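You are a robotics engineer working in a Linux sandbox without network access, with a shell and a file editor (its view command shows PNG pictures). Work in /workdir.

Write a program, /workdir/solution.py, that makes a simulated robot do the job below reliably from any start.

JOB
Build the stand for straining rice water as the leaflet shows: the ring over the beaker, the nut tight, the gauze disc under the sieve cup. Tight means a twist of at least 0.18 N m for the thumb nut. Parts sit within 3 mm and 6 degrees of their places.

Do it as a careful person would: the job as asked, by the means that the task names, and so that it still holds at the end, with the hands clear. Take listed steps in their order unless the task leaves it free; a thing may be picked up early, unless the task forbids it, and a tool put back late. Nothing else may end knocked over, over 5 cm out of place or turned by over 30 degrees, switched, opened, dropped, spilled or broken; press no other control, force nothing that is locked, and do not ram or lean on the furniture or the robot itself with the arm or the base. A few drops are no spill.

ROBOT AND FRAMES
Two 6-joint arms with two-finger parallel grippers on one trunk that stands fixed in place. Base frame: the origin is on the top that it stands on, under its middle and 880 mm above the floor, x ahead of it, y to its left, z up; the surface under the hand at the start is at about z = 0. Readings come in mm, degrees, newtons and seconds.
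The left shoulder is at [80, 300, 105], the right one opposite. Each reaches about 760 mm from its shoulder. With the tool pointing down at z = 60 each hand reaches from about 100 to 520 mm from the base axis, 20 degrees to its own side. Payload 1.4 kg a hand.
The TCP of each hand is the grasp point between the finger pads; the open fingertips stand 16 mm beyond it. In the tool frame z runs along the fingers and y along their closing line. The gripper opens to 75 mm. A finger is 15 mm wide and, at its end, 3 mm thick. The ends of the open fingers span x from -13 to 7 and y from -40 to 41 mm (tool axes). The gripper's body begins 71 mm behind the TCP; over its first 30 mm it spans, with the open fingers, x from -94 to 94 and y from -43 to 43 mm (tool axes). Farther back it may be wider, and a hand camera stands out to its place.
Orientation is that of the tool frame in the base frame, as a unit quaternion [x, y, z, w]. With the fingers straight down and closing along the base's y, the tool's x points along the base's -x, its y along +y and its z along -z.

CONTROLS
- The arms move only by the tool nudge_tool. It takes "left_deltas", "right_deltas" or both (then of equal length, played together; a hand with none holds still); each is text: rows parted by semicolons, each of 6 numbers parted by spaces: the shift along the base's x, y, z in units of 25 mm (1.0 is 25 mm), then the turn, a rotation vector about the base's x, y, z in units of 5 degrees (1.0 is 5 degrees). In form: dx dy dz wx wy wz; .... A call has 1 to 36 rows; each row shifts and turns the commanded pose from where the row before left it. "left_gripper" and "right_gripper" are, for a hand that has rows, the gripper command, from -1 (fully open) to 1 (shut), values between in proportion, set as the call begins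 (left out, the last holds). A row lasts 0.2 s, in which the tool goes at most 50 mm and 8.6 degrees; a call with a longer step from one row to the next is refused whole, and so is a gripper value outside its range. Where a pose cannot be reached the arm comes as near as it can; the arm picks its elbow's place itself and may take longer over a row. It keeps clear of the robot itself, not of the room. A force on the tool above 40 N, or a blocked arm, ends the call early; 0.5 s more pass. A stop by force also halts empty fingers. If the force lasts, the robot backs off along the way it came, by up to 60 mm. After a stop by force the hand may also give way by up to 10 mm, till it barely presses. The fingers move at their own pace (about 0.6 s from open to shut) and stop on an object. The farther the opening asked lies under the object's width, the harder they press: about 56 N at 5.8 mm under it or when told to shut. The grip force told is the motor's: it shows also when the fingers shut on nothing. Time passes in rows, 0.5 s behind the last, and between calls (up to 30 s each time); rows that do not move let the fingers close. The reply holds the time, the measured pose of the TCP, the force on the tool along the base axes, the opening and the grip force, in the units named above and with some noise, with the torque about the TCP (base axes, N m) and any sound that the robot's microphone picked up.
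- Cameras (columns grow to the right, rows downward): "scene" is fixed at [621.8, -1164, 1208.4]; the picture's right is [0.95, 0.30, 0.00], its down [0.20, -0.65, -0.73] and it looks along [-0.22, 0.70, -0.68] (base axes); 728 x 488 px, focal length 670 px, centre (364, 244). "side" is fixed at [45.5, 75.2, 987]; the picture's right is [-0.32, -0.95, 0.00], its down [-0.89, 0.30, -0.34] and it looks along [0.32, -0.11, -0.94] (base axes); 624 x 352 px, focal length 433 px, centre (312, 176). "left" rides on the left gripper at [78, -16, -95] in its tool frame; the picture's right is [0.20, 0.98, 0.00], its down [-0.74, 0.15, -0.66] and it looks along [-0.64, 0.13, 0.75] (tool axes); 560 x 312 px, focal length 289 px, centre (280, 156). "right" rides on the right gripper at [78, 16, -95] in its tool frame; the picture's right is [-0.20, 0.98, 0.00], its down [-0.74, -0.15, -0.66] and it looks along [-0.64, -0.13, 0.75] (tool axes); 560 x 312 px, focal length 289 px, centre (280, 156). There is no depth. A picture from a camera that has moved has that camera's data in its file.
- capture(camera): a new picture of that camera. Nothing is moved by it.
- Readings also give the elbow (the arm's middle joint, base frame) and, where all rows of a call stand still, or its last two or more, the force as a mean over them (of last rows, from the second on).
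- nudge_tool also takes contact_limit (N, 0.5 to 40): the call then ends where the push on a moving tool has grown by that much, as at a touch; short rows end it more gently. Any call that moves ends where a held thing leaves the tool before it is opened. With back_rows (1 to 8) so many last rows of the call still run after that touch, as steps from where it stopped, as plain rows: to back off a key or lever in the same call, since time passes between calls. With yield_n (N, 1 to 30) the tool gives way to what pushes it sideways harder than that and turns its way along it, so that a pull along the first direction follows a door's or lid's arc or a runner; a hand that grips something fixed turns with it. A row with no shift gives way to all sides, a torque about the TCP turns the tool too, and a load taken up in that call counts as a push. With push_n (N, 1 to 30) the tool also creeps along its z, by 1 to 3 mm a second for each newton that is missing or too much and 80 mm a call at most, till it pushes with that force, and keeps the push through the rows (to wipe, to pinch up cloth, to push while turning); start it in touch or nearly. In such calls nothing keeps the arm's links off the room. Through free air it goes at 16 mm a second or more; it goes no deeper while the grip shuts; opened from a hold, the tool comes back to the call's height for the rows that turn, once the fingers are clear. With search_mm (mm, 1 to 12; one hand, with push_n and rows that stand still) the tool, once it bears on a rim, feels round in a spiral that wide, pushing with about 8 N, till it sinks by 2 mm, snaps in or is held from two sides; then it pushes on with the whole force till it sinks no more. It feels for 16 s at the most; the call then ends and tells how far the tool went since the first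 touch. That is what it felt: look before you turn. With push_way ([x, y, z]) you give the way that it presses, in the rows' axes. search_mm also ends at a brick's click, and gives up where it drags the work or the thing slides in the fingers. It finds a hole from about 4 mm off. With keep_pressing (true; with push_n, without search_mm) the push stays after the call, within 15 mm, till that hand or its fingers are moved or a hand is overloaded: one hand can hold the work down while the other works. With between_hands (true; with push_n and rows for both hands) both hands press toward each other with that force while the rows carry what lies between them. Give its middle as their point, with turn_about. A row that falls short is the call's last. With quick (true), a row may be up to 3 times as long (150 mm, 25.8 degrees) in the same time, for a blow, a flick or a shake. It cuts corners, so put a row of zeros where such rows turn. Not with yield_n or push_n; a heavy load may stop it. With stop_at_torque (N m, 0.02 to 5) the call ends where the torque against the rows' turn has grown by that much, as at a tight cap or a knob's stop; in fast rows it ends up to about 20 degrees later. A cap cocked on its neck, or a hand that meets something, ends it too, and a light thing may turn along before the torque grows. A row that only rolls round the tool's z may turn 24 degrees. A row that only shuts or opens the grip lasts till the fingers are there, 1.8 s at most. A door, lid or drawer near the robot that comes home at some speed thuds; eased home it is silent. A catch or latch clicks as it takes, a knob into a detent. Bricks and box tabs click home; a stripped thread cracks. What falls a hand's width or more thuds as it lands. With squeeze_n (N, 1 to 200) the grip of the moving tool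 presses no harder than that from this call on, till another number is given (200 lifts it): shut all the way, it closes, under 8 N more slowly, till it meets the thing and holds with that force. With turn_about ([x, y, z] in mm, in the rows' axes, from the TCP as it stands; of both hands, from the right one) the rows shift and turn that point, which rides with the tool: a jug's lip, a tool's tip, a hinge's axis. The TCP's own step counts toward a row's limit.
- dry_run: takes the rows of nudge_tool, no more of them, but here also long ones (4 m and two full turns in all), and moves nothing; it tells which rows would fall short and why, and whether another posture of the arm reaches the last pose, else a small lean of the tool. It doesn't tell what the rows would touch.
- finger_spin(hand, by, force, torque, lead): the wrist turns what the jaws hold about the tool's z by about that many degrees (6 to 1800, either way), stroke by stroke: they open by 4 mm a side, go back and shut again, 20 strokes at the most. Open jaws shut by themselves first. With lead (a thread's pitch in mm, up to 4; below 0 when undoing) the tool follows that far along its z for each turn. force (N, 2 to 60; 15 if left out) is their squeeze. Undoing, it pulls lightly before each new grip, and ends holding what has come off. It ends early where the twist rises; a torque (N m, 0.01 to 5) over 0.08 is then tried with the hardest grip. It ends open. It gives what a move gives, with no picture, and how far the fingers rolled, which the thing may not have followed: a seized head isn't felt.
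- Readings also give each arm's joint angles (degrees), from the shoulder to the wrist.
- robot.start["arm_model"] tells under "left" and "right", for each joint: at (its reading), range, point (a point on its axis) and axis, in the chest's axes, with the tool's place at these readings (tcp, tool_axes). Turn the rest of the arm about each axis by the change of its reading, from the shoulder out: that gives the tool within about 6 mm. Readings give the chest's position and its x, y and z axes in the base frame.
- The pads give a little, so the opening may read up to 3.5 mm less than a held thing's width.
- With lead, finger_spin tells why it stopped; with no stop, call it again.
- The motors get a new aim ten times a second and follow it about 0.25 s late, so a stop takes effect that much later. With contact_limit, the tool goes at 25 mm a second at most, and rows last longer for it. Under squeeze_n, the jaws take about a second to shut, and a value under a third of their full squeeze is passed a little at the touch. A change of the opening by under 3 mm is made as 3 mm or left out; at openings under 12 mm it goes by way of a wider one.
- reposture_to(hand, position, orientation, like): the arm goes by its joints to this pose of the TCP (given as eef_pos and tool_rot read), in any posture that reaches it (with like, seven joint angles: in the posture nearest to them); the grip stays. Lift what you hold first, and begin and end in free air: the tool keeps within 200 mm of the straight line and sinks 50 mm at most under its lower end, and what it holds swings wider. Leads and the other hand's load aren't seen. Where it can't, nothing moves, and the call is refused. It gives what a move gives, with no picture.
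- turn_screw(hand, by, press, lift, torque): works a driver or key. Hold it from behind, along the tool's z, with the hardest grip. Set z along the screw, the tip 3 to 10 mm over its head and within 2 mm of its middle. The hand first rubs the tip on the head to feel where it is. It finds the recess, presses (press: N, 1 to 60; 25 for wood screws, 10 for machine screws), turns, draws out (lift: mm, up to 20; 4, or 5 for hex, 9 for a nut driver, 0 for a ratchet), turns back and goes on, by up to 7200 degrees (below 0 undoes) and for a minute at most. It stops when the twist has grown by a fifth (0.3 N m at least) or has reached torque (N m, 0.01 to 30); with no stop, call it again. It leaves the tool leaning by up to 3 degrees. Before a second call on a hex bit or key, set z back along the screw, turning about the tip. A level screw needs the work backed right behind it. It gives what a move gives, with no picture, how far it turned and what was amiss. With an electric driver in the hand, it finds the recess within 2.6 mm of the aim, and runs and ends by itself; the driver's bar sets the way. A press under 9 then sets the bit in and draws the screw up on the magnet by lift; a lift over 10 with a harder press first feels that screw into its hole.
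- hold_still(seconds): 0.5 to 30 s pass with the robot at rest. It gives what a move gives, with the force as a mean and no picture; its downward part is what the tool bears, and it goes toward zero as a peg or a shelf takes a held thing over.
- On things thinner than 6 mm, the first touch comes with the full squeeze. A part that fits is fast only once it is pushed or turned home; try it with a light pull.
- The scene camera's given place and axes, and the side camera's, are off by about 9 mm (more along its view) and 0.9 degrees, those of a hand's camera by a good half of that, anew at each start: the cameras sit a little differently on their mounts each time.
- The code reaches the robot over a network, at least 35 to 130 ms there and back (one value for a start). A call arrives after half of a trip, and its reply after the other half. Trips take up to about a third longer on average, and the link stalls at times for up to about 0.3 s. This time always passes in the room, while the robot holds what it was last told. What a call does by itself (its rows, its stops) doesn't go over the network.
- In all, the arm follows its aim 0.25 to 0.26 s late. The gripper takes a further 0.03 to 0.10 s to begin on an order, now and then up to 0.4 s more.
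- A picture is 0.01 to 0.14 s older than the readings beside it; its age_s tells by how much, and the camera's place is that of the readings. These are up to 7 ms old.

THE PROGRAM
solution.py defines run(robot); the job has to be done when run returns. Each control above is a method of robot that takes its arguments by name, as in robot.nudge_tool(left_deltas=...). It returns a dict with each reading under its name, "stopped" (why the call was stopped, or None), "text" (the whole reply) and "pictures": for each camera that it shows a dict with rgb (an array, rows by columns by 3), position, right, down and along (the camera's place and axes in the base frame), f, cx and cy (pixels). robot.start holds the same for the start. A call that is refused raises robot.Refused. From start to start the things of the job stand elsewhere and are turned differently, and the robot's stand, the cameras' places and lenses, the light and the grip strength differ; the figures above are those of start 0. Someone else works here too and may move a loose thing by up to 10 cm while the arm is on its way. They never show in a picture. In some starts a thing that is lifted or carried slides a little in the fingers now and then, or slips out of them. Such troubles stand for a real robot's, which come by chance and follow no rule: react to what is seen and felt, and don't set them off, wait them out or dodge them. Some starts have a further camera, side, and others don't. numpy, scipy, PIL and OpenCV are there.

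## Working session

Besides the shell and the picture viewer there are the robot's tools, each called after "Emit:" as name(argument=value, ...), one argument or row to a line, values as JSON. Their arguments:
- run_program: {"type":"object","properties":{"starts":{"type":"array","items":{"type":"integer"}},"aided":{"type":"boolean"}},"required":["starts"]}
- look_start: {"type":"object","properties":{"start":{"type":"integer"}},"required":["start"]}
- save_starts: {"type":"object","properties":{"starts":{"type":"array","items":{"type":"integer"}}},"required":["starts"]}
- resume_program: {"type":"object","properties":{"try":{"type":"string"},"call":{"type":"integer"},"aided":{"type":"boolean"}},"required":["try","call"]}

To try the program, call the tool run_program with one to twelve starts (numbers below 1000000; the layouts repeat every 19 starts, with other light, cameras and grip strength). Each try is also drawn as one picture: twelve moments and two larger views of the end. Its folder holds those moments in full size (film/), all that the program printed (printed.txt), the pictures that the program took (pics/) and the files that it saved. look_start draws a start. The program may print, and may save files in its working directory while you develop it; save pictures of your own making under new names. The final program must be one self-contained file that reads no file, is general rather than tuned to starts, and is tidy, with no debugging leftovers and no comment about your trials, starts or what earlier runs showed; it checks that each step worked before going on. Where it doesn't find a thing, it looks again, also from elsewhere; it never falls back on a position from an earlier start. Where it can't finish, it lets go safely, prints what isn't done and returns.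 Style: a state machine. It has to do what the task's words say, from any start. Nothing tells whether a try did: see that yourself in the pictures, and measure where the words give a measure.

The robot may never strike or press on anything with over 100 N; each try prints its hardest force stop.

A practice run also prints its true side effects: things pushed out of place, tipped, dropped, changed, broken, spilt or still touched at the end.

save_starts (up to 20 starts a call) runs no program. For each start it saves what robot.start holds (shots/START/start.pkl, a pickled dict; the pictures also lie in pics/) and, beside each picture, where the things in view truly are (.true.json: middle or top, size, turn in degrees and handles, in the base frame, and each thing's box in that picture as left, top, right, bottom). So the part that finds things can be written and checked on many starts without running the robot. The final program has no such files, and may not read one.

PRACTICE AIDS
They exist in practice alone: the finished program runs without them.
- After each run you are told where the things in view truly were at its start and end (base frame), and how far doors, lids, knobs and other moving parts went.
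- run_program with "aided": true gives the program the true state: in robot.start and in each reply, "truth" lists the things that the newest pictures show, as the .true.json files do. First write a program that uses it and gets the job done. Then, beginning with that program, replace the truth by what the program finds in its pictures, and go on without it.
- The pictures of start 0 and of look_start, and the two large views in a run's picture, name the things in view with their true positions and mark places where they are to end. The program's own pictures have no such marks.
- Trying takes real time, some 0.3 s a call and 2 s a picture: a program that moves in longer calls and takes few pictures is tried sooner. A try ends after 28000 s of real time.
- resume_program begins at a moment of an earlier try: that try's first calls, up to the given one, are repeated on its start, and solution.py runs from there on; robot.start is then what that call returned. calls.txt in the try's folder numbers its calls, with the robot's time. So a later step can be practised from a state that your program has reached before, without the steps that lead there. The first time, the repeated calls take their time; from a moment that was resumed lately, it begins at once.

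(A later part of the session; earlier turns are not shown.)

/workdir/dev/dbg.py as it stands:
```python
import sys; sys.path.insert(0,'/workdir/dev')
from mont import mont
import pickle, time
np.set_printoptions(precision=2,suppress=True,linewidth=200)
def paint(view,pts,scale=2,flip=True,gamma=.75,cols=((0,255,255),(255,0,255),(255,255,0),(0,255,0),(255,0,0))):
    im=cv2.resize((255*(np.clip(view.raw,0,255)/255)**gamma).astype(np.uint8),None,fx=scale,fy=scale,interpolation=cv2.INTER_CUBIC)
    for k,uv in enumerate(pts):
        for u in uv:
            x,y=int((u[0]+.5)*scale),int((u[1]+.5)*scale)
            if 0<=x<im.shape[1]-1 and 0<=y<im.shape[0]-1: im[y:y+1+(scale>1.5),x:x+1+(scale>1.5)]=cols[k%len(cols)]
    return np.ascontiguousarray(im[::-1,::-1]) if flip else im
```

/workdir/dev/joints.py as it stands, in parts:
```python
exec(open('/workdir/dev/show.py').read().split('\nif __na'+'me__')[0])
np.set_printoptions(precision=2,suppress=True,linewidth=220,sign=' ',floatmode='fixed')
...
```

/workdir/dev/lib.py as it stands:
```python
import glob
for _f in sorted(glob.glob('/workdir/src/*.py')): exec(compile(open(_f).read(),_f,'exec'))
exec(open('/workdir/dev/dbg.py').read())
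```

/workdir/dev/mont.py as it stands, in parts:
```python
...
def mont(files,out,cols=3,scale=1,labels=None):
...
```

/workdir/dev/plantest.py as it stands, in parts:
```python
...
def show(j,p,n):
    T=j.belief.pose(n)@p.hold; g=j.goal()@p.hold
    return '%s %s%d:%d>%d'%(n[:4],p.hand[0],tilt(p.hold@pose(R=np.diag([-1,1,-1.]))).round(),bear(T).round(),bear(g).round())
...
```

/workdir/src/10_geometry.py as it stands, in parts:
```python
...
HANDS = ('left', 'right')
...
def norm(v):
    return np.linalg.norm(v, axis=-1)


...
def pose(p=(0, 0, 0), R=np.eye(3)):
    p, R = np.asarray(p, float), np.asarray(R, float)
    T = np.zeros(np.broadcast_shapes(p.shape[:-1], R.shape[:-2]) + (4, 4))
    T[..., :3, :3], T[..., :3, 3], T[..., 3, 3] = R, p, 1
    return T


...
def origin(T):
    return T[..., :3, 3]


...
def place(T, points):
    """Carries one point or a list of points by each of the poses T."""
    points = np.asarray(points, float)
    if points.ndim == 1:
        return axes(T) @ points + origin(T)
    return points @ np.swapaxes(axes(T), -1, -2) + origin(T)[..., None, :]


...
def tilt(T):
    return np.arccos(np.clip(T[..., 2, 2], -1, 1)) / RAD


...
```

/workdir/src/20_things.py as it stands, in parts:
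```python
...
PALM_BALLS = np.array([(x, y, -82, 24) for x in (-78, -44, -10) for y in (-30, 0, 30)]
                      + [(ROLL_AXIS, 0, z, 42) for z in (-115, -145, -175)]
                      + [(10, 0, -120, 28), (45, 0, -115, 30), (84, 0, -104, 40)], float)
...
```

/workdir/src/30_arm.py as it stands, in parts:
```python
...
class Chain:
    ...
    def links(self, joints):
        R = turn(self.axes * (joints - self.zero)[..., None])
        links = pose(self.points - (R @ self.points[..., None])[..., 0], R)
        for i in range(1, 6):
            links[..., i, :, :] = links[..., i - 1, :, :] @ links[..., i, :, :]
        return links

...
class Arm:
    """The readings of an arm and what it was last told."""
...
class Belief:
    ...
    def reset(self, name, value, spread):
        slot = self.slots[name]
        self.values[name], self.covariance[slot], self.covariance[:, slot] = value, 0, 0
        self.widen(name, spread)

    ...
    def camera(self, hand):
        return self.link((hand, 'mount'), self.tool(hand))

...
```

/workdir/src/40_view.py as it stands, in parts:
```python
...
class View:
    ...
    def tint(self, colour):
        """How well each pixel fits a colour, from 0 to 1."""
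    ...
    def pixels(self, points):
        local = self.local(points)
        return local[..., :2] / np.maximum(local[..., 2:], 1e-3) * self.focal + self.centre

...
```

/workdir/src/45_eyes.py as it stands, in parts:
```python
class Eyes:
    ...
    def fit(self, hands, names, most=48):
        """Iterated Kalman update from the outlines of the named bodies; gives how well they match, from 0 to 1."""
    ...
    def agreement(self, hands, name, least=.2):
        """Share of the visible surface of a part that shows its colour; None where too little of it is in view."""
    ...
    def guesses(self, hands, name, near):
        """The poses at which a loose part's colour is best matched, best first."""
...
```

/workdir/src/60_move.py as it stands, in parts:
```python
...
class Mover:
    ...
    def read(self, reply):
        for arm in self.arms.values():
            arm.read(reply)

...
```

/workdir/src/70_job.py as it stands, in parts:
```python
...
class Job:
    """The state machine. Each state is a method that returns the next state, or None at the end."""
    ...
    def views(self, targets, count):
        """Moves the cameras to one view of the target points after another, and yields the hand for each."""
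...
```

Emit:
run_program(
  starts=[0,1,2,5],
  aided=true,
)

```text
start 0: the program ran to its end; ended at 1271 s after 788 calls; force stops 0; side effects: none; picture: runs/019_start0/film.png
truly, at the start (base frame, mm): square post middle [503.0, 35.0, 91.0], turned -90.0 degrees; measuring beaker middle [257.0, 137.0, 55.0], turned 13.0 degrees; ring arm middle [285.0, -5.0, 30.0], turned -90.0 degrees; filter cone middle [490.0, 150.0, 60.0], turned -90.0 degrees; gauze disc middle [382.0, 150.0, 21.0], turned -90.0 degrees; sieve cup middle [415.0, -157.0, 29.0], turned 0.0 degrees; sieve lid middle [229.0, -149.0, 27.0], turned 77.0 degrees; thumb nut middle [526.0, -133.0, 20.0], turned 75.0 degrees; saucepan middle [353.0, -321.0, 42.0], turned -175.0 degrees; kitchen scale middle [290.0, 315.0, 9.0], turned -88.0 degrees; kitchen scale tare button middle [206.0, 257.0, 19.0], slid to -0.0 (shut 0.0, open 2.0); plastic jar middle [455.0, 488.0, 309.0], turned -90.0 degrees; steel bowl middle [325.0, -565.0, 26.0], turned -90.0 degrees; stand foot middle [405.0, -5.0, 40.0], turned -90.0 degrees; strainer parts board middle [385.0, -5.0, 35.0], turned -90.0 degrees; jar lid middle [455.0, 488.0, 372.0], turned -90.0 degrees
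truly, at the end (base frame, mm): square post middle [406.0, 40.0, 105.0], turned -90.0 degrees; measuring beaker middle [405.0, -32.0, 69.0], turned 12.0 degrees; ring arm middle [405.0, -10.0, 162.0], turned -91.0 degrees; filter cone middle [405.0, -33.0, 152.0], turned -91.0 degrees; gauze disc middle [406.0, -33.0, 174.0], turned -89.0 degrees; sieve cup middle [405.0, -55.0, 203.0], turned -89.0 degrees; sieve lid middle [404.0, -33.0, 229.0], turned 108.0 degrees; thumb nut middle [406.0, 39.0, 181.0], turned 62.0 degrees; kitchen scale tare button middle [206.0, 257.0, 19.0], slid to -0.0 (shut 0.0, open 2.0); kitchen scale middle [290.0, 315.0, 9.0], turned -88.0 degrees; saucepan middle [353.0, -321.0, 42.0], turned -175.0 degrees; plastic jar middle [455.0, 488.0, 309.0], turned -90.0 degrees; steel bowl middle [325.0, -565.0, 26.0], turned -90.0 degrees; jar lid middle [455.0, 488.0, 372.0], turned -90.0 degrees; strainer parts board middle [385.0, -5.0, 35.0], turned -90.0 degrees; stand foot middle [406.0, -5.0, 40.0], turned -90.0 degrees
truly, parts that move: kitchen scale tare button slides from 0 (shut) to 2 (open) mm: -0 at the start, -0 to -0 on the way, -0 at the end; top drawer unit drawer slides from 0 (shut) to 475 (open) mm: 0 at the start, 0 to 0 on the way, 0 at the end
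The stand is built.
calls 789 pictures 167 cpu 117

start 1: the program ran to its end; ended at 361 s after 119 calls; force stops 0; side effects: none; picture: runs/019_start1/film.png
truly, at the start (base frame, mm): square post middle [503.0, 35.0, 91.0], turned -90.0 degrees; measuring beaker middle [260.0, 171.0, 55.0], turned 144.0 degrees; ring arm middle [285.0, -5.0, 30.0], turned -90.0 degrees; filter cone middle [490.0, 150.0, 60.0], turned -90.0 degrees; gauze disc middle [360.0, 173.0, 21.0], turned -50.0 degrees; sieve cup middle [415.0, -157.0, 29.0], turned 0.0 degrees; sieve lid middle [255.0, -144.0, 28.0], turned 18.0 degrees; thumb nut middle [527.0, -127.0, 20.0], turned 135.0 degrees; saucepan middle [353.0, -321.0, 42.0], turned -175.0 degrees; kitchen scale middle [290.0, 315.0, 9.0], turned -88.0 degrees; kitchen scale tare button middle [206.0, 257.0, 19.0], slid to -0.0 (shut 0.0, open 2.0); plastic jar middle [455.0, 488.0, 309.0], turned -90.0 degrees; steel bowl middle [325.0, -565.0, 26.0], turned -90.0 degrees; stand foot middle [405.0, -5.0, 40.0], turned -90.0 degrees; strainer parts board middle [385.0, -5.0, 35.0], turned -90.0 degrees; jar lid middle [455.0, 488.0, 372.0], turned -90.0 degrees
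truly, at the end (base frame, mm): square post middle [405.0, 41.0, 105.0], turned -90.0 degrees; measuring beaker middle [337.0, 243.0, 45.0], turned -175.0 degrees; ring arm middle [285.0, -5.0, 30.0], turned -90.0 degrees; filter cone middle [490.0, 150.0, 60.0], turned -90.0 degrees; gauze disc middle [380.0, 171.0, 21.0], turned -73.0 degrees; sieve cup middle [415.0, -157.0, 29.0], turned 0.0 degrees; sieve lid middle [255.0, -144.0, 28.0], turned 18.0 degrees; thumb nut middle [527.0, -127.0, 20.0], turned 135.0 degrees; kitchen scale tare button middle [206.0, 257.0, 19.0], slid to -0.0 (shut 0.0, open 2.0); kitchen scale middle [290.0, 315.0, 9.0], turned -88.0 degrees; saucepan middle [353.0, -321.0, 42.0], turned -175.0 degrees; plastic jar middle [455.0, 488.0, 309.0], turned -90.0 degrees; steel bowl middle [325.0, -565.0, 26.0], turned -90.0 degrees; jar lid middle [455.0, 488.0, 372.0], turned -90.0 degrees; strainer parts board middle [385.0, -5.0, 35.0], turned -90.0 degrees; stand foot middle [405.0, -5.0, 40.0], turned -90.0 degrees
truly, parts that move: kitchen scale tare button slides from 0 (shut) to 2 (open) mm: -0 at the start, -0 to -0 on the way, -0 at the end; top drawer unit drawer slides from 0 (shut) to 475 (open) mm: 0 at the start, 0 to 0 on the way, 0 at the end
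beaker: the right arm stopped: out of reach
beaker: the left arm stopped: out of reach
beaker: the right arm stopped: out of reach
beaker: no way to grip and place it
beaker: no way to grip and place it
beaker: no way to grip and place it
beaker: no way to grip and place it
beaker: no way to grip and place it
Not done: beaker, ring, nut, cone, disc, cup, lid
calls 120 pictures 37 cpu 49

start 2: the program ran to its end; ended at 983 s after 507 calls; force stops 0; side effects: none; picture: runs/019_start2/film.png
truly, at the start (base frame, mm): square post middle [453.0, -15.0, 91.0], turned -90.0 degrees; measuring beaker middle [242.0, 79.0, 55.0], turned 61.0 degrees; ring arm middle [235.0, -55.0, 30.0], turned -90.0 degrees; filter cone middle [440.0, 100.0, 60.0], turned -90.0 degrees; gauze disc middle [332.0, 100.0, 21.0], turned -90.0 degrees; sieve cup middle [365.0, -207.0, 29.0], turned 0.0 degrees; sieve lid middle [212.0, -202.0, 28.0], turned 7.0 degrees; thumb nut middle [480.0, -155.0, 20.0], turned 62.0 degrees; saucepan middle [303.0, -371.0, 42.0], turned -175.0 degrees; kitchen scale middle [240.0, 265.0, 9.0], turned -88.0 degrees; kitchen scale tare button middle [156.0, 207.0, 19.0], slid to -0.0 (shut 0.0, open 2.0); stand foot middle [355.0, -55.0, 40.0], turned -90.0 degrees; strainer parts board middle [335.0, -55.0, 35.0], turned -90.0 degrees; strainer leaflet middle [616.0, -80.0, 133.0], turned -91.0 degrees; funnel middle [565.0, -600.0, 41.0], turned -50.0 degrees; steel bowl middle [275.0, -615.0, 26.0], turned -90.0 degrees
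truly, at the end (base frame, mm): square post middle [355.0, -9.0, 105.0], turned -90.0 degrees; measuring beaker middle [355.0, -82.0, 69.0], turned 59.0 degrees; ring arm middle [355.0, -59.0, 162.0], turned -90.0 degrees; filter cone middle [355.0, -83.0, 152.0], turned -106.0 degrees; gauze disc middle [355.0, -83.0, 174.0], turned -132.0 degrees; sieve cup middle [267.0, -194.0, 37.0], turned -63.0 degrees; sieve lid middle [210.0, -201.0, 28.0], turned 7.0 degrees; thumb nut middle [355.0, -10.0, 181.0], turned 67.0 degrees; kitchen scale middle [240.0, 265.0, 9.0], turned -88.0 degrees; saucepan middle [303.0, -371.0, 42.0], turned -175.0 degrees; kitchen scale tare button middle [156.0, 207.0, 19.0], slid to -0.0 (shut 0.0, open 2.0); stand foot middle [355.0, -54.0, 40.0], turned -90.0 degrees; strainer parts board middle [335.0, -55.0, 35.0], turned -90.0 degrees; steel bowl middle [275.0, -615.0, 26.0], turned -90.0 degrees; top drawer unit drawer middle [102.0, -575.0, -125.0], slid to 0.0 (shut 0.0, open 475.0)
truly, parts that move: kitchen scale tare button slides from 0 (shut) to 2 (open) mm: -0 at the start, -0 to -0 on the way, -0 at the end; top drawer unit drawer slides from 0 (shut) to 475 (open) mm: 0 at the start, 0 to 0 on the way, 0 at the end
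post: no free way for the left arm
post: no free way for the left arm
post: does not sit right
disc: the right arm stopped: stopped in row 9 (right hand): the held thing left the tool; the commanded pose is now the measured one
cup: the right arm stopped: out of reach
cup: the right arm stopped: out of reach
cup: the right arm stopped: out of reach
cup: the right arm stopped: out of reach
cup: the right arm stopped: out of reach
cup: the right arm stopped: out of reach
cup: the right arm stopped: out of reach
cup: the right arm stopped: out of reach
Not done: cup, lid
calls 508 pictures 116 cpu 99

start 5: the program ran to its end; ended at 101 s after 63 calls; force stops 0; side effects: none; picture: runs/019_start5/film.png
truly, at the start (base frame, mm): square post middle [503.0, 85.0, 91.0], turned -90.0 degrees; measuring beaker middle [239.0, 193.0, 55.0], turned 38.0 degrees; ring arm middle [285.0, 45.0, 30.0], turned -90.0 degrees; filter cone middle [490.0, 200.0, 60.0], turned -90.0 degrees; gauze disc middle [374.0, 239.0, 21.0], turned 93.0 degrees; sieve cup middle [415.0, -107.0, 29.0], turned 0.0 degrees; sieve lid middle [248.0, -104.0, 28.0], turned -90.0 degrees; thumb nut middle [525.0, -44.0, 20.0], turned -62.0 degrees; saucepan middle [353.0, -271.0, 42.0], turned -175.0 degrees; kitchen scale middle [290.0, 365.0, 9.0], turned -88.0 degrees; kitchen scale tare button middle [206.0, 307.0, 19.0], slid to -0.0 (shut 0.0, open 2.0); steel bowl middle [325.0, -515.0, 26.0], turned -90.0 degrees; stand foot middle [405.0, 45.0, 40.0], turned -90.0 degrees; strainer parts board middle [385.0, 45.0, 35.0], turned -90.0 degrees; plastic jar middle [455.0, 538.0, 309.0], turned -90.0 degrees; steel tumbler middle [485.0, -585.0, 48.0], turned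 -90.0 degrees
truly, at the end (base frame, mm): square post middle [405.0, 91.0, 105.0], turned -90.0 degrees; measuring beaker middle [239.0, 193.0, 55.0], turned 38.0 degrees; ring arm middle [285.0, 45.0, 30.0], turned -90.0 degrees; filter cone middle [490.0, 200.0, 60.0], turned -90.0 degrees; gauze disc middle [374.0, 239.0, 21.0], turned 93.0 degrees; sieve cup middle [415.0, -107.0, 29.0], turned 0.0 degrees; sieve lid middle [248.0, -104.0, 28.0], turned -90.0 degrees; thumb nut middle [525.0, -44.0, 20.0], turned -62.0 degrees; kitchen scale tare button middle [206.0, 307.0, 19.0], slid to -0.0 (shut 0.0, open 2.0); kitchen scale middle [290.0, 365.0, 9.0], turned -88.0 degrees; saucepan middle [353.0, -271.0, 42.0], turned -175.0 degrees; steel bowl middle [325.0, -515.0, 26.0], turned -90.0 degrees; plastic jar middle [455.0, 538.0, 309.0], turned -90.0 degrees; stand foot middle [405.0, 45.0, 40.0], turned -90.0 degrees; strainer parts board middle [385.0, 45.0, 35.0], turned -90.0 degrees; top drawer unit drawer middle [152.0, -475.0, -125.0], slid to 0.0 (shut 0.0, open 475.0)
truly, parts that move: kitchen scale tare button slides from 0 (shut) to 2 (open) mm: -0 at the start, -0 to -0 on the way, -0 at the end; top drawer unit drawer slides from 0 (shut) to 475 (open) mm: 0 at the start, 0 to 0 on the way, 0 at the end
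beaker: the left arm stopped: out of reach
beaker: the left arm stopped: out of reach
beaker: the left arm stopped: out of reach
beaker: the left arm stopped: out of reach
beaker: the left arm stopped: out of reach
beaker: the left arm stopped: out of reach
beaker: the left arm stopped: out of reach
beaker: the left arm stopped: out of reach
Not done: beaker, ring, nut, cone, disc, cup, lid
calls 64 pictures 13 cpu 19
```

```bash
cd /workdir; ./S 019; python3 - <<'E'
import pickle,glob
for s in ('start1','start2','start5'):
    calls,sn=pickle.load(open('/workdir/runs/019_%s/calls.pkl'%s,'rb'))
    last=None
    for i,c in enumerate(calls):
        if isinstance(c[2],dict) and 'out of reach' in c[2].get('text',''):
            t=[l for l in c[2]['text'].splitlines() if 'out of reach' in l]
            h='left' if 'left_deltas' in c[1] else 'right'
            print(s,i,h,len(c[1][h+'_deltas'].split(';')),t[0][:330], c[2][h+'_joint angles'])
E
```

```text
# 019_start0 The stand is built. | calls 789 pictures 167 cpu 117
   42 post[0.4 0.1 0 0.1]; 83 beaker[1.1 0.6 0.2 0]; 150 ring[1.8 0.2 2 0.7]; 166 SET_DOWN; 488 nut[0.3 1 0.2 0]; 527 cone[0.6 0.1 0.4 0]; 572 disc[0.9 0.8 0.4 0]; 593 SET_DOWN; 650 cup[2.1 0 0.9 1.1]; 780 lid[0.7 0.7 0.3 0]
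# 019_start1 beaker: the right arm stopped: out of reach | beaker: the left arm stopped: out of reach | beaker: the right arm stopped: out of reach | beaker: no way to grip and place it | beaker: no way to grip and place it | beaker: no way to grip and place it | beaker: no way to grip and place it | beaker: no way to grip and place it | Not done: beaker, ring, nut, cone, disc, cup, lid | calls 120 pictures 37 cpu 49
   42 post[0.2 0.3 0 0.5]; 44 SEEK; 73 RECOVER; 73 SEEK; 76 RECOVER; 76 SEEK; 105 RECOVER; 105 SEEK; 118 RECOVER; 118 RECOVER; 118 RECOVER; 118 RECOVER; 118 RECOVER
# 019_start2 post: no free way for the left arm | post: no free way for the left arm | post: does not sit right | disc: the right arm stopped: stopped in row 9 (right hand): the held thing left the tool; the commanded pose i | cup: the right arm stopped: out of reach | cup: the right arm stopped: out of reach | cup: the right arm stopped: out of reach | cup: the right arm stopped: out of reach | cup: the right arm stopped: out of reach | cup: the right arm stopped: out of reach | cup: the right arm stopped: out of reach | cup: the right arm stopped: out of reach | Not done: cup, lid | calls 508 pictures 116 cpu 99
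   21 RECOVER; 25 RECOVER; 60 RECOVER; 63 SEEK; 66 post[0.8 0.2 0.5 0]; 109 beaker[0.8 0.8 0.6 0]; 150 ring[0.3 0.5 1.4 0.4]; 348 nut[0.3 0 0.3 0]; 390 cone[0.5 0.2 0.2 0]; 404 STOPPED stopped in row 9 (right hand): the held thing left the tool; the commanded pose is now the measured one; 405 RECOVER; 409 SEEK; 452 disc[0.7 0.4 1 0]; 466 SET_DOWN; 492 RECOVER; 494 RECOVER; 496 RECOVER; 498 RECOVER; 500 RECOVER; 502 RECOVER; 504 RECOVER; 506 RECOVER
# 019_start5 beaker: the left arm stopped: out of reach | beaker: the left arm stopped: out of reach | beaker: the left arm stopped: out of reach | beaker: the left arm stopped: out of reach | beaker: the left arm stopped: out of reach | beaker: the left arm stopped: out of reach | beaker: the left arm stopped: out of reach | beaker: the left arm stopped: out of reach | Not done: beaker, ring, nut, cone, disc, cup, lid | calls 64 pictures 13 cpu 19
   44 post[0.3 0.1 0.1 0.1]; 46 SEEK; 48 RECOVER; 48 SEEK; 50 RECOVER; 50 SEEK; 52 RECOVER; 52 SEEK; 54 RECOVER; 54 SEEK; 56 RECOVER; 56 SEEK; 58 RECOVER; 58 SEEK; 60 RECOVER; 60 SEEK; 62 RECOVER
start1 72 right 18 right hand out of reach, approached as far as the arm can: row 12 (row 12: the arm would meet the robot's body; short by 9.0 mm and 3.0 degrees) [68.0, -34.5, 0.0, 131.6, 61.1, 87.2, -12.1]
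start1 75 left 29 left hand out of reach, approached as far as the arm can: row 15 (row 15: the arm would meet the robot's body; short by 18.0 mm and 7.0 degrees) [12.8, -18.8, 0.0, 134.3, 86.6, 59.9, -77.6]
start1 104 right 18 right hand out of reach, approached as far as the arm can: row 12 (row 12: the arm would meet the robot's body; short by 7.0 mm and 2.0 degrees) [67.6, -34.6, 0.0, 131.5, 61.3, 87.3, -11.9]
start2 491 right 13 right hand out of reach, approached as far as the arm can: row 12 (row 12: the arm would meet the robot's body; short by 5.0 mm and 1.0 degrees) [21.9, -43.8, 0.0, 132.4, 66.8, 80.6, -20.9]
start2 493 right 8 right hand out of reach, approached as far as the arm can: row 1 (row 1: the arm would meet the robot's body; short by 8.0 mm and 1.0 degrees) [22.6, -43.3, 0.0, 132.4, 66.3, 80.5, -20.9]
start2 495 right 7 right hand out of reach, approached as far as the arm can: row 1 (row 1: the arm would meet the robot's body; short by 7.0 mm and 1.0 degrees) [23.8, -43.2, 0.0, 132.6, 65.5, 80.5, -20.9]
start2 497 right 7 right hand out of reach, approached as far as the arm can: row 1 (row 1: the arm would meet the robot's body; short by 7.0 mm and 1.0 degrees) [24.9, -43.1, 0.0, 132.7, 64.8, 80.5, -20.9]
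start2 499 right 7 right hand out of reach, approached as far as the arm can: row 1 (row 1: the arm would meet the robot's body; short by 6.0 mm and 1.0 degrees) [26.1, -42.8, 0.0, 133.1, 63.7, 80.5, -21.0]
start2 501 right 7 right hand out of reach, approached as far as the arm can: row 2 (row 2: the arm would meet the robot's body; short by 4.0 mm and 1.0 degrees) [28.2, -42.4, 0.0, 134.1, 61.3, 80.2, -21.0]
start2 503 right 6 right hand out of reach, approached as far as the arm can: row 1 (row 1: the arm would meet the robot's body; short by 12.0 mm and 3.0 degrees) [28.7, -42.6, 0.0, 134.1, 61.3, 80.1, -20.9]
start2 505 right 6 right hand out of reach, approached as far as the arm can: row 2 (row 2: the arm would meet the robot's body; short by 4.0 mm and 1.0 degrees) [30.6, -41.8, 0.0, 135.0, 58.9, 79.9, -21.1]
start5 47 left 12 left hand out of reach, approached as far as the arm can: row 10 (row 10: the arm would meet the robot's body; short by 4.0 mm and 1.0 degrees) [13.4, -37.8, 0.0, 134.2, 63.3, 76.3, -26.9]
start5 49 left 4 left hand out of reach, approached as far as the arm can: row 2 (row 2: the arm would meet the robot's body; short by 5.0 mm and 1.0 degrees) [14.3, -38.0, 0.0, 134.6, 61.9, 76.2, -26.9]
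start5 51 left 3 left hand out of reach, approached as far as the arm can: row 1 (row 1: the arm would meet the robot's body; short by 5.0 mm and 2.0 degrees) [14.3, -38.1, 0.0, 134.7, 61.9, 76.2, -26.8]
start5 53 left 3 left hand out of reach, approached as far as the arm can: row 2 (row 2: the arm would meet the robot's body; short by 6.0 mm and 1.0 degrees) [14.3, -38.1, 0.0, 134.7, 61.7, 76.1, -27.0]
start5 55 left 3 left hand out of reach, approached as far as the arm can: row 2 (row 2: the arm would meet the robot's body; short by 6.0 mm and 1.0 degrees) [14.3, -38.1, 0.0, 134.7, 61.7, 76.1, -27.1]
start5 57 left 3 left hand out of reach, approached as far as the arm can: row 1 (row 1: the arm would meet the robot's body; short by 4.0 mm and 1.0 degrees) [14.3, -38.1, 0.0, 134.8, 61.7, 76.1, -27.0]
start5 59 left 3 left hand out of reach, approached as far as the arm can: row 1 (row 1: the arm would meet the robot's body; short by 4.0 mm and 1.0 degrees) [14.3, -38.1, 0.0, 134.8, 61.7, 76.1, -27.0]
start5 61 left 3 left hand out of reach, approached as far as the arm can: row 1 (row 1: the arm would meet the robot's body; short by 4.0 mm and 1.0 degrees) [14.3, -38.1, 0.0, 134.8, 61.7, 76.1, -27.0]
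```

```bash
cd /workdir && cat dev/show.py | head -60; python3 - <<'E'
import pickle,glob,numpy as np
exec(''.join(open(f).read() for f in sorted(glob.glob('/workdir/src/*.py'))))
np.set_printoptions(precision=0,suppress=True,linewidth=200)
for s,ii in (('start1',(72,75)),('start2',(491,505)),('start5',(47,61))):
    calls,sn=pickle.load(open('/workdir/runs/019_%s/calls.pkl'%s,'rb'))
    for i in ii:
        c=calls[i]; h='left' if 'left_deltas' in c[1] else 'right'
        arm=Arm(h,calls[0][2]); arm.read(c[2])
        sh=arm.chain.points[0]
        P=place(arm.pose,PALM_BALLS[:,:3])
        d=norm(P[:,:2]-sh[:2])-PALM_BALLS[:,3]; k=np.argmin(d)
        L=arm.chain.links(arm.reading)
        a,b=place(L[1],arm.chain.points[1]),place(L[1],arm.chain.points[2])
        t=np.clip((P-a)@(b-a)/((b-a)@(b-a)),0,1); e=norm(P-a-t[:,None]*(b-a))-PALM_BALLS[:,3]
        print(s,i,h,'tcp',origin(arm.pose),'sh',sh,arm.chain.points[1],'ball',k,P[k],'d_axis %.0f'%d[k],'d_upper %.0f'%e.min(),np.argmin(e),'t %.2f'%t[np.argmin(e)],'trunk %.0f'%(norm(P[:,:2])-PALM_BALLS[:,3]).min(), 'cam',place(arm.pose,(78,16*(1 if h=='right' else -1),-95)))
print(arm.chain.low,arm.chain.high)
E
```

```text
"""show.py RUN [redo] [zoom=name] CALL...: overlays of the looks that ended at these calls; redo runs the look anew with the present code"""
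import sys,os
exec(open('/workdir/dev/lib.py').read())
from PIL import Image
def find(run):
    return run if os.path.isdir(run) else sorted(glob.glob('/workdir/runs/*%s*'%run))[-1]
class Rec:
    def __init__(s,run):
        s.run=find(run); s.calls,s.snaps=pickle.load(open(s.run+'/calls.pkl','rb')); s.start=s.calls[0][2]
        s.pics=sorted([f for f in glob.glob(s.run+'/pics/*.png') if '/000_' not in f],key=lambda f:int(os.path.basename(f).split('_')[0]))
    def capture(s,camera):
        r=dict(s.calls[s.i][2]); r['pictures']={camera:dict(r['pictures'][camera],rgb=np.array(Image.open(s.pics[s.k]).convert('RGB')))}; s.i+=1; s.k+=1
        return r
    def at(s,call):
        return min(s.snaps,key=lambda n:abs(n['call']+len(n['hands'])-1-call))
    def job(s,n,redo=False):
        j=Job(s); s.i,s.k=n['call'],n['shot']
        for h in HANDS: vars(j.arms[h]).update(n['arms'][h])
        vars(j.eyes).update({k:__import__('copy').deepcopy(v) for k,v in n['eyes'].items()}); j.belief.holders=dict(n['holders']); j.belief.seen_at=dict(n['seen_at']); j.belief.restore(n['saved'])
        if redo: j.out=j.eyes.look(n['hands'],n['focus'],*n['args'][0],**n['args'][1])
        else:
            for h in n['hands']: j.eyes.capture(h)
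            j.belief.restore(n.get('after',n['saved']))
        return j
def overlay(j,h,zoom=None,size=420,dots=True):
    names=[n for n in THINGS if n in j.belief]+list(HANDS); v=j.eyes.views[h]
    pts=[t[1][0] for t in j.eyes.measure([h],names,4 if zoom is None else 3)] if dots else []
    if zoom is None: return paint(v,pts,1.25)
    v.pose=j.belief.camera(h)[0]; px=v.pixels(place(j.belief.pose(zoom),THINGS[zoom].mesh.corners)); px=np.clip(px,0,v.size)
    c=(px.min(0)+px.max(0))/2; r=max(np.ptp(px,axis=0).max()/2+14,36); k=size/(2*r)
    im=cv2.warpAffine((255*(np.clip(v.raw,0,255)/255)**.75).astype(np.uint8),np.array([[k,0,-(c[0]-r)*k],[0,k,-(c[1]-r)*k]]),(size,size),flags=cv2.INTER_CUBIC)
    cols=((0,255,255),(255,0,255),(255,255,0),(0,255,0),(255,0,0))
    for i,uv in enumerate(pts):
        for x,y in ((uv-c+r)*k).astype(int):
            if 0<=x<size-1 and 0<=y<size-1: im[y:y+2,x:x+2]=cols[i%5]
    return np.ascontiguousarray(im[::-1,::-1])
if __name__=='__main__':
    A=sys.argv[1:]; R=Rec(A[0]); zoom=next((a[5:] for a in A if a.startswith('zoom=')),None); ims,labs=[],[]
    for c in [a for a in A[1:] if a.rstrip('lr').isdigit()]:
        n=R.at(int(c.rstrip('lr'))); j=R.job(n,'redo' in A)
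        for h in n['hands']:
            if c[-1] in 'lr' and c[-1]!=h[0]: continue
            ims.append(overlay(j,h,zoom,dots='plain' not in A)); labs.append('%s %s %s'%(c,h,n['focus']))
    mont(ims,'/workdir/v/a.png',min(len(ims),4 if zoom else 2),1,labs)
start1 72 right tcp [ 125. -142.  112.] sh [  60. -300.   64.] [  80. -300.  105.] ball 14 [ 103. -257.  178.] d_axis 21 d_upper 34 14 t 0.15 trunk 113 cam [  89. -245.  171.]
start1 75 left tcp [131. 236.  86.] sh [ 60. 300.  64.] [ 80. 300. 105.] ball 6 [141. 262. 169.] d_axis 66 d_upper 63 6 t 0.15 trunk 228 cam [143. 347. 140.]
start2 491 right tcp [ 189. -236.  126.] sh [  60. -300.   64.] [  80. -300.  105.] ball 14 [ 102. -321.  182.] d_axis 7 d_upper 31 14 t 0.18 trunk 245 cam [  97. -303.  176.]
start2 505 right tcp [ 198. -203.  116.] sh [  60. -300.   64.] [  80. -300.  105.] ball 14 [ 124. -302.  165.] d_axis 24 d_upper 34 14 t 0.09 trunk 223 cam [ 116. -285.  160.]
start5 47 left tcp [206. 245. 107.] sh [ 60. 300.  64.] [ 80. 300. 105.] ball 14 [121. 328. 167.] d_axis 27 d_upper 36 14 t 0.11 trunk 269 cam [116. 310. 162.]
start5 61 left tcp [210. 240. 106.] sh [ 60. 300.  64.] [ 80. 300. 105.] ball 14 [125. 326. 164.] d_axis 30 d_upper 37 14 t 0.09 trunk 268 cam [120. 308. 159.]
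[-148.  -88.    2.  -88.    2. -118.] [173. 118. 175.  88. 178. 118.]
```

```bash
cd /workdir && sed -i 's|d=$(ls -d /workdir/runs/\*$1\* \| tail -1)|d=$(ls -d /workdir/runs/$1 2>/dev/null \|\| ls -d /workdir/runs/*$1* \| tail -1)|' L && echo S1; ./L 019_start1 0 6 200 | grep beaker; ./L 019_start1 43 120 200 | grep -v "jaws\|trim\|line" | cut -c1-190 | head -60; echo S5;  ./L 019_start5 0 47 200 | grep beaker
```

```text
S1
 4 search beaker False | beak=0.16(0.8) beak=0.05(0.1) beak=0.05(0.1) beak=0.05(0.1) beak=0.04(0.1)
 43 route r 2 to [-161 -293 199] [-2 -27 107 81 83 -21]
 44 == choose ['beaker'] t=80.0
 44 == seek ['beaker'] t=80.0
 44 route l 3 to [-69 224 95] [12 8 102 79 67 -112]
 46 search disc True [-5.6 175.8 11.9 0 -0.1 -0.7] TRUE [-5 176 21] t0 y-73.0 err [-0.6 -0.2 -0.1] t0 | nut=0.42(1.4) disc=0.12(0.4) disc=0.12(0.4) disc=0.49(1.6) disc=0.17(0.6) disc=0.31(1.
 46 look l None None | lid=0.44(1.3)
 46 search beaker False | beak=0.08(0.2) beak=0.07(0.2) beak=0.07(0.2) beak=0.10(0.3) beak=0.07(0.2) beak=0.08(0.2)
 46 route l 3 to [-176 308 200] [-2 -27 107 81 83 -21]
 47 route r 2 to [-187 83 91] [70 17 93 47 101 24]
 49 look r None None | fix=0.49 ring=0.50(1.7) disc=0.55(1.8)
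 49 search beaker False | beak=0.06(0.2) beak=0.05(0.2) beak=0.11(0.5) beak=0.15(0.7) beak=0.16(0.8) beak=0.03(0.2)
 49 route r 2 to [-162 -293 200] [-2 -27 107 81 83 -21]
 50 route l 3 to [-31 221 95] [13 1 111 47 77 -31]
 52 search disc False [-5.7 176.2 12.2 0 0.1 -0.4] TRUE [-5 176 21] t0 y-73.0 err [-0.7 0.2 0.2] t0 | fix=0.41 cone=0.54(1.6) disc=0.17(0.3) disc=0.17(0.3) disc=0.10(0.3) disc=0.11(0.4)
 52 look l None None | cup=0.52(1.6)
 52 search beaker False | beak=0.03(0.0)
 52 route l 3 to [-177 307 200] [-2 -27 107 81 83 -21]
 53 route r 2 to [-101 101 92] [63 23 88 39 109 29]
 55 look r None None | fix=0.58 cone=0.63(1.9) disc=0.62(2.1)
 55 search beaker False | beak=0.02(0.0) beak=0.02(0.1) beak=0.02(0.1) beak=0.03(0.1) beak=0.11(0.4) beak=0.02(0.1)
 55 route r 2 to [-206 -151 90] [54 -29 134 55 106 37]
 57 look r None None | fix=0.47 ring=0.42(1.4) nut=0.58(1.9) disc=0.62(2.1) cup=0.63(1.9) lid=0.72(2.2)
 57 search beaker False | beak=0.03(0.0)
 57 route r 2 to [-161 -293 200] [-2 -27 107 81 83 -21]
 58 route l 2 to [-86 -6 122] [48 22 79 66 69 -56]
 60 look l None None | fix=0.50 cup=0.50(1.5) lid=0.52(1.6)
 60 search beaker False | beak=0.00(0.0)
 60 route l 2 to [-177 307 200] [-2 -27 107 81 83 -21]
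 61 route r 2 to [86 -182 106] [14 37 59 80 76 -74]
 63 look r None None | fix=0.57 ring=0.56(1.9) nut=0.61(2.0) cone=0.60(1.8) cup=0.57(1.7)
 63 search beaker False | beak=0.01(0.0)
 63 route r 2 to [-160 -293 200] [-2 -27 107 81 83 -21]
 64 route l 3 to [-37 -35 97] [52 20 91 35 101 17]
 66 look l None None | fix=0.50 nut=0.49(1.6) cup=0.54(1.6)
 66 search beaker False | beak=0.01(0.0)
 66 route l 3 to [-159 181 95] [27 -6 117 78 66 -111]
 68 look l None None | fix=0.75 ring=0.43(1.4) lid=0.47(1.4)
 68 search beaker False | beak=0.00(0.0)
 68 route l 3 to [-177 307 200] [-2 -27 107 81 83 -21]
 69 route r 2 to [-203 -28 117] [59 -4 111 55 73 -42]
 71 look r None None | fix=0.43 ring=0.39(1.3) disc=0.62(2.1)
 71 search beaker False | beak=0.00(0.0) beak=0.11(0.5) beak=0.01(0.1) beak=0.02(0.1) beak=0.11(0.5) beak=0.12(0.6)
 71 route r 2 to [-280 -176 90] [68 -49 142 62 94 9]
 73 == recover ['beaker'] t=187.6
 73 == choose ['beaker'] t=187.6
 73 == seek ['beaker'] t=187.6
 73 route r 2 to [-160 -292 201] [-2 -27 107 81 83 -21]
 74 route l 3 to [-69 224 95] [12 8 102 79 67 -112]
 76 == recover ['beaker'] t=198.3
 76 == choose ['beaker'] t=198.3
 76 == seek ['beaker'] t=198.3
 76 route l 2 to [-69 224 95] [12 8 102 79 67 -112]
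 78 look l None None | fix=0.43 ring=0.50(1.7) nut=0.40(1.3) disc=0.50(1.7) lid=0.45(1.4)
 78 search beaker False | beak=0.00(0.0)
 78 route l 4 to [-177 308 201] [-2 -27 107 81 83 -21]
 79 route r 2 to [-188 83 90] [70 17 93 47 101 24]
 81 look r None None | fix=0.50 ring=0.49(1.6) disc=0.54(1.8)
 81 search beaker False | beak=0.13(0.6) beak=0.02(0.1) beak=0.04(0.2) beak=0.03(0.1) beak=0.09(0.3) beak=0.16(0.8)
 81 route r 2 to [-160 -292 201] [-2 -27 107 81 83 -21]
 82 route l 3 to [-31 221 95] [13 1 111 47 76 -31]
S5
 4 search beaker False | beak=0.12(0.4) beak=0.08(0.2) beak=0.12(0.4) beak=0.10(0.2) beak=0.10(0.3) beak=0.08(0.3)
 46 == choose ['beaker'] t=81.2
 46 == seek ['beaker'] t=81.2
```

```bash
cd /workdir && python3 - <<'E'
import glob
exec(open('/workdir/dev/lib.py').read())
from PIL import Image
fs=sorted(glob.glob('/workdir/runs/019_start1/pics/*.png')); print([f.split('/')[-1] for f in fs][:24])
g=sorted(glob.glob('/workdir/runs/019_start5/pics/*.png'))
fs=[f for f in fs if '/000_' not in f]; g=[f for f in g if '/000_' not in f]
ims=[np.array(Image.open(f).convert('RGB'))[::-1,::-1] for f in (fs[0],g[0],fs[13],fs[14])]
mont([np.ascontiguousarray(i) for i in ims],'/workdir/v/a.png',2,1.25,['1 survey','5 survey','1 a','1 b'])
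E
```

```text
['000_left.png', '000_right.png', '000_scene.png', '000_side.png', '003_left.png', '004_right.png', '009_left.png', '015_left.png', '022_left.png', '026_right.png', '027_left.png', '032_right.png', '033_left.png', '043_right.png', '044_left.png', '050_right.png', '051_left.png', '057_left.png', '062_right.png', '066_left.png', '070_right.png', '073_right.png', '077_left.png', '081_right.png']
```

View /workdir/v/a.png

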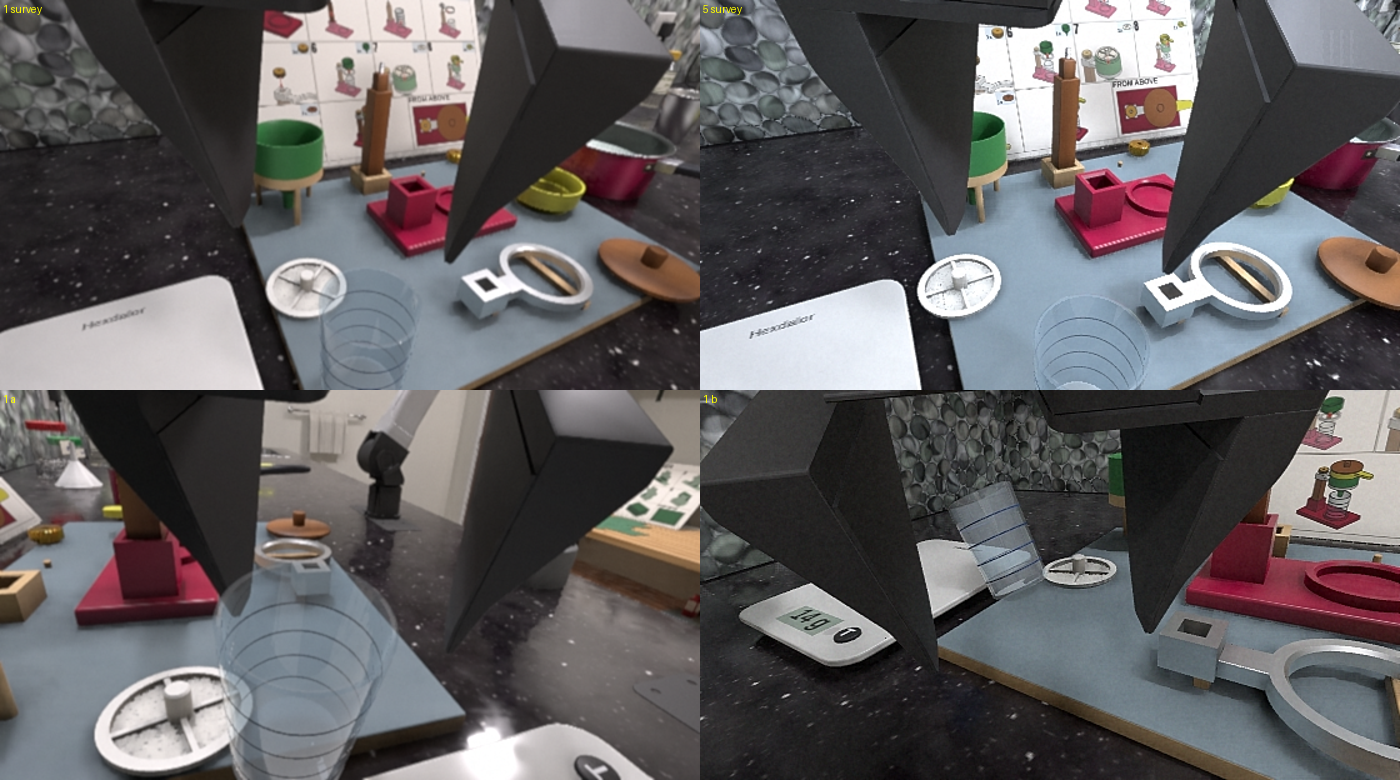

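```bash
cd /workdir && cat dev/lib.py | head -40; cat > dev/surv.py <<'E'
"""replays the survey of a recorded run"""
exec(open('/workdir/dev/show.py').read().split("if __name__")[0])
class Replay(Rec):
    Refused=RuntimeError
    def reposture_to(s,**k):
        r=s.calls[s.i][2]; s.i+=1; return r
def survey(run):
    R=Replay(run); R.i,R.k=1,0; j=Job(R); j.survey(); return R,j
def truth_of(R,name='measuring beaker'):
    t={x['name']:x for c in R.calls[:6] if isinstance(c[2],dict) and c[2].get('truth') for x in (c[2]['truth']['things'] if isinstance(c[2]['truth'],dict) else c[2]['truth'])}
    return np.array(t[name]['centre'])-np.array(t['strainer parts board']['centre'])*[1,1,0]
E
python3 - <<'E'
exec(open('/workdir/dev/surv.py').read())
ims=[]
for r in ('019_start1','019_start5','019_start0','019_start2'):
    R,j=survey(r); c=truth_of(R)
    G=j.eyes.guesses(HANDS,'beaker',None)
    print(r,c,[(place(T,(0,0,42.5)).round(),round(tilt(T))) for T in G])
    j.belief.reset('beaker',pose(np.r_[c[:2],12]),[4,4,.4,.4,.4,8]); m=j.eyes.fit(HANDS,['beaker']); print('   at truth',m,j.eyes.agreement(HANDS,'beaker'),j.eyes.agreement(['left'],'beaker'),j.eyes.agreement(['right'],'beaker'),origin(j.belief.pose('beaker')))
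    for h in HANDS:
        v=j.eyes.views[h]; v.pose=j.belief.camera(h)[0]; p=v.pixels(c).astype(int); x0=int(np.clip(p[0]-70,0,420)); y0=int(np.clip(p[1]-70,0,172))
        ims+= [np.ascontiguousarray(np.clip(v.image[y0:y0+140,x0:x0+140],0,255).astype(np.uint8)[::-1,::-1]), np.ascontiguousarray(np.dstack([(255*v.tint('line')[y0:y0+140,x0:x0+140]).astype(np.uint8)[::-1,::-1]]*3))]
mont(ims,'/workdir/v/a.png',4,1.9)
E
```

```text
import glob
for _f in sorted(glob.glob('/workdir/src/*.py')): exec(compile(open(_f).read(),_f,'exec'))
exec(open('/workdir/dev/dbg.py').read())
019_start1 [-125.  176.   55.] [(array([-124.,  176.,   54.]), 0), (array([-124.,  176.,   39.]), 88), (array([-124.,  180.,   39.]), 88), (array([-124.,  176.,   39.]), 88), (array([-132.,  168.,   39.]), 88)]
   at truth 0.15686400982893461 0.22598149 0.20786539 None [-124.94  175.7    12.1 ]
019_start5 [-146.  148.   55.] [(array([-136.,  144.,   39.]), 88), (array([-136.,  140.,   54.]), 0), (array([-136.,  140.,   39.]), 88), (array([-140.,  140.,   39.]), 88), (array([-136.,  140.,   39.]), 88)]
   at truth 0.41265587375755897 0.4842403 0.5053905 None [-146.06  148.07   12.04]
019_start0 [-128.  142.   55.] [(array([-128.,  140.,   54.]), 0), (array([-132.,  144.,   39.]), 88), (array([-128.,  144.,   39.]), 88), (array([-128.,  144.,   39.]), 88), (array([-144.,  140.,   39.]), 88)]
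   at truth 0.2133728788647935 0.28498942 0.35993978 0.1605183 [-127.8   142.07   12.14]
019_start2 [-93. 134.  55.] [(array([-92., 136.,  54.]), 0), (array([-96., 140.,  39.]), 88), (array([-96., 136.,  39.]), 88), (array([-92., 136.,  39.]), 88), (array([-96., 136.,  39.]), 88)]
   at truth 0.45888780640079213 0.4948856 0.49888662 0.48935902 [-93.06 134.05  12.1 ]
```

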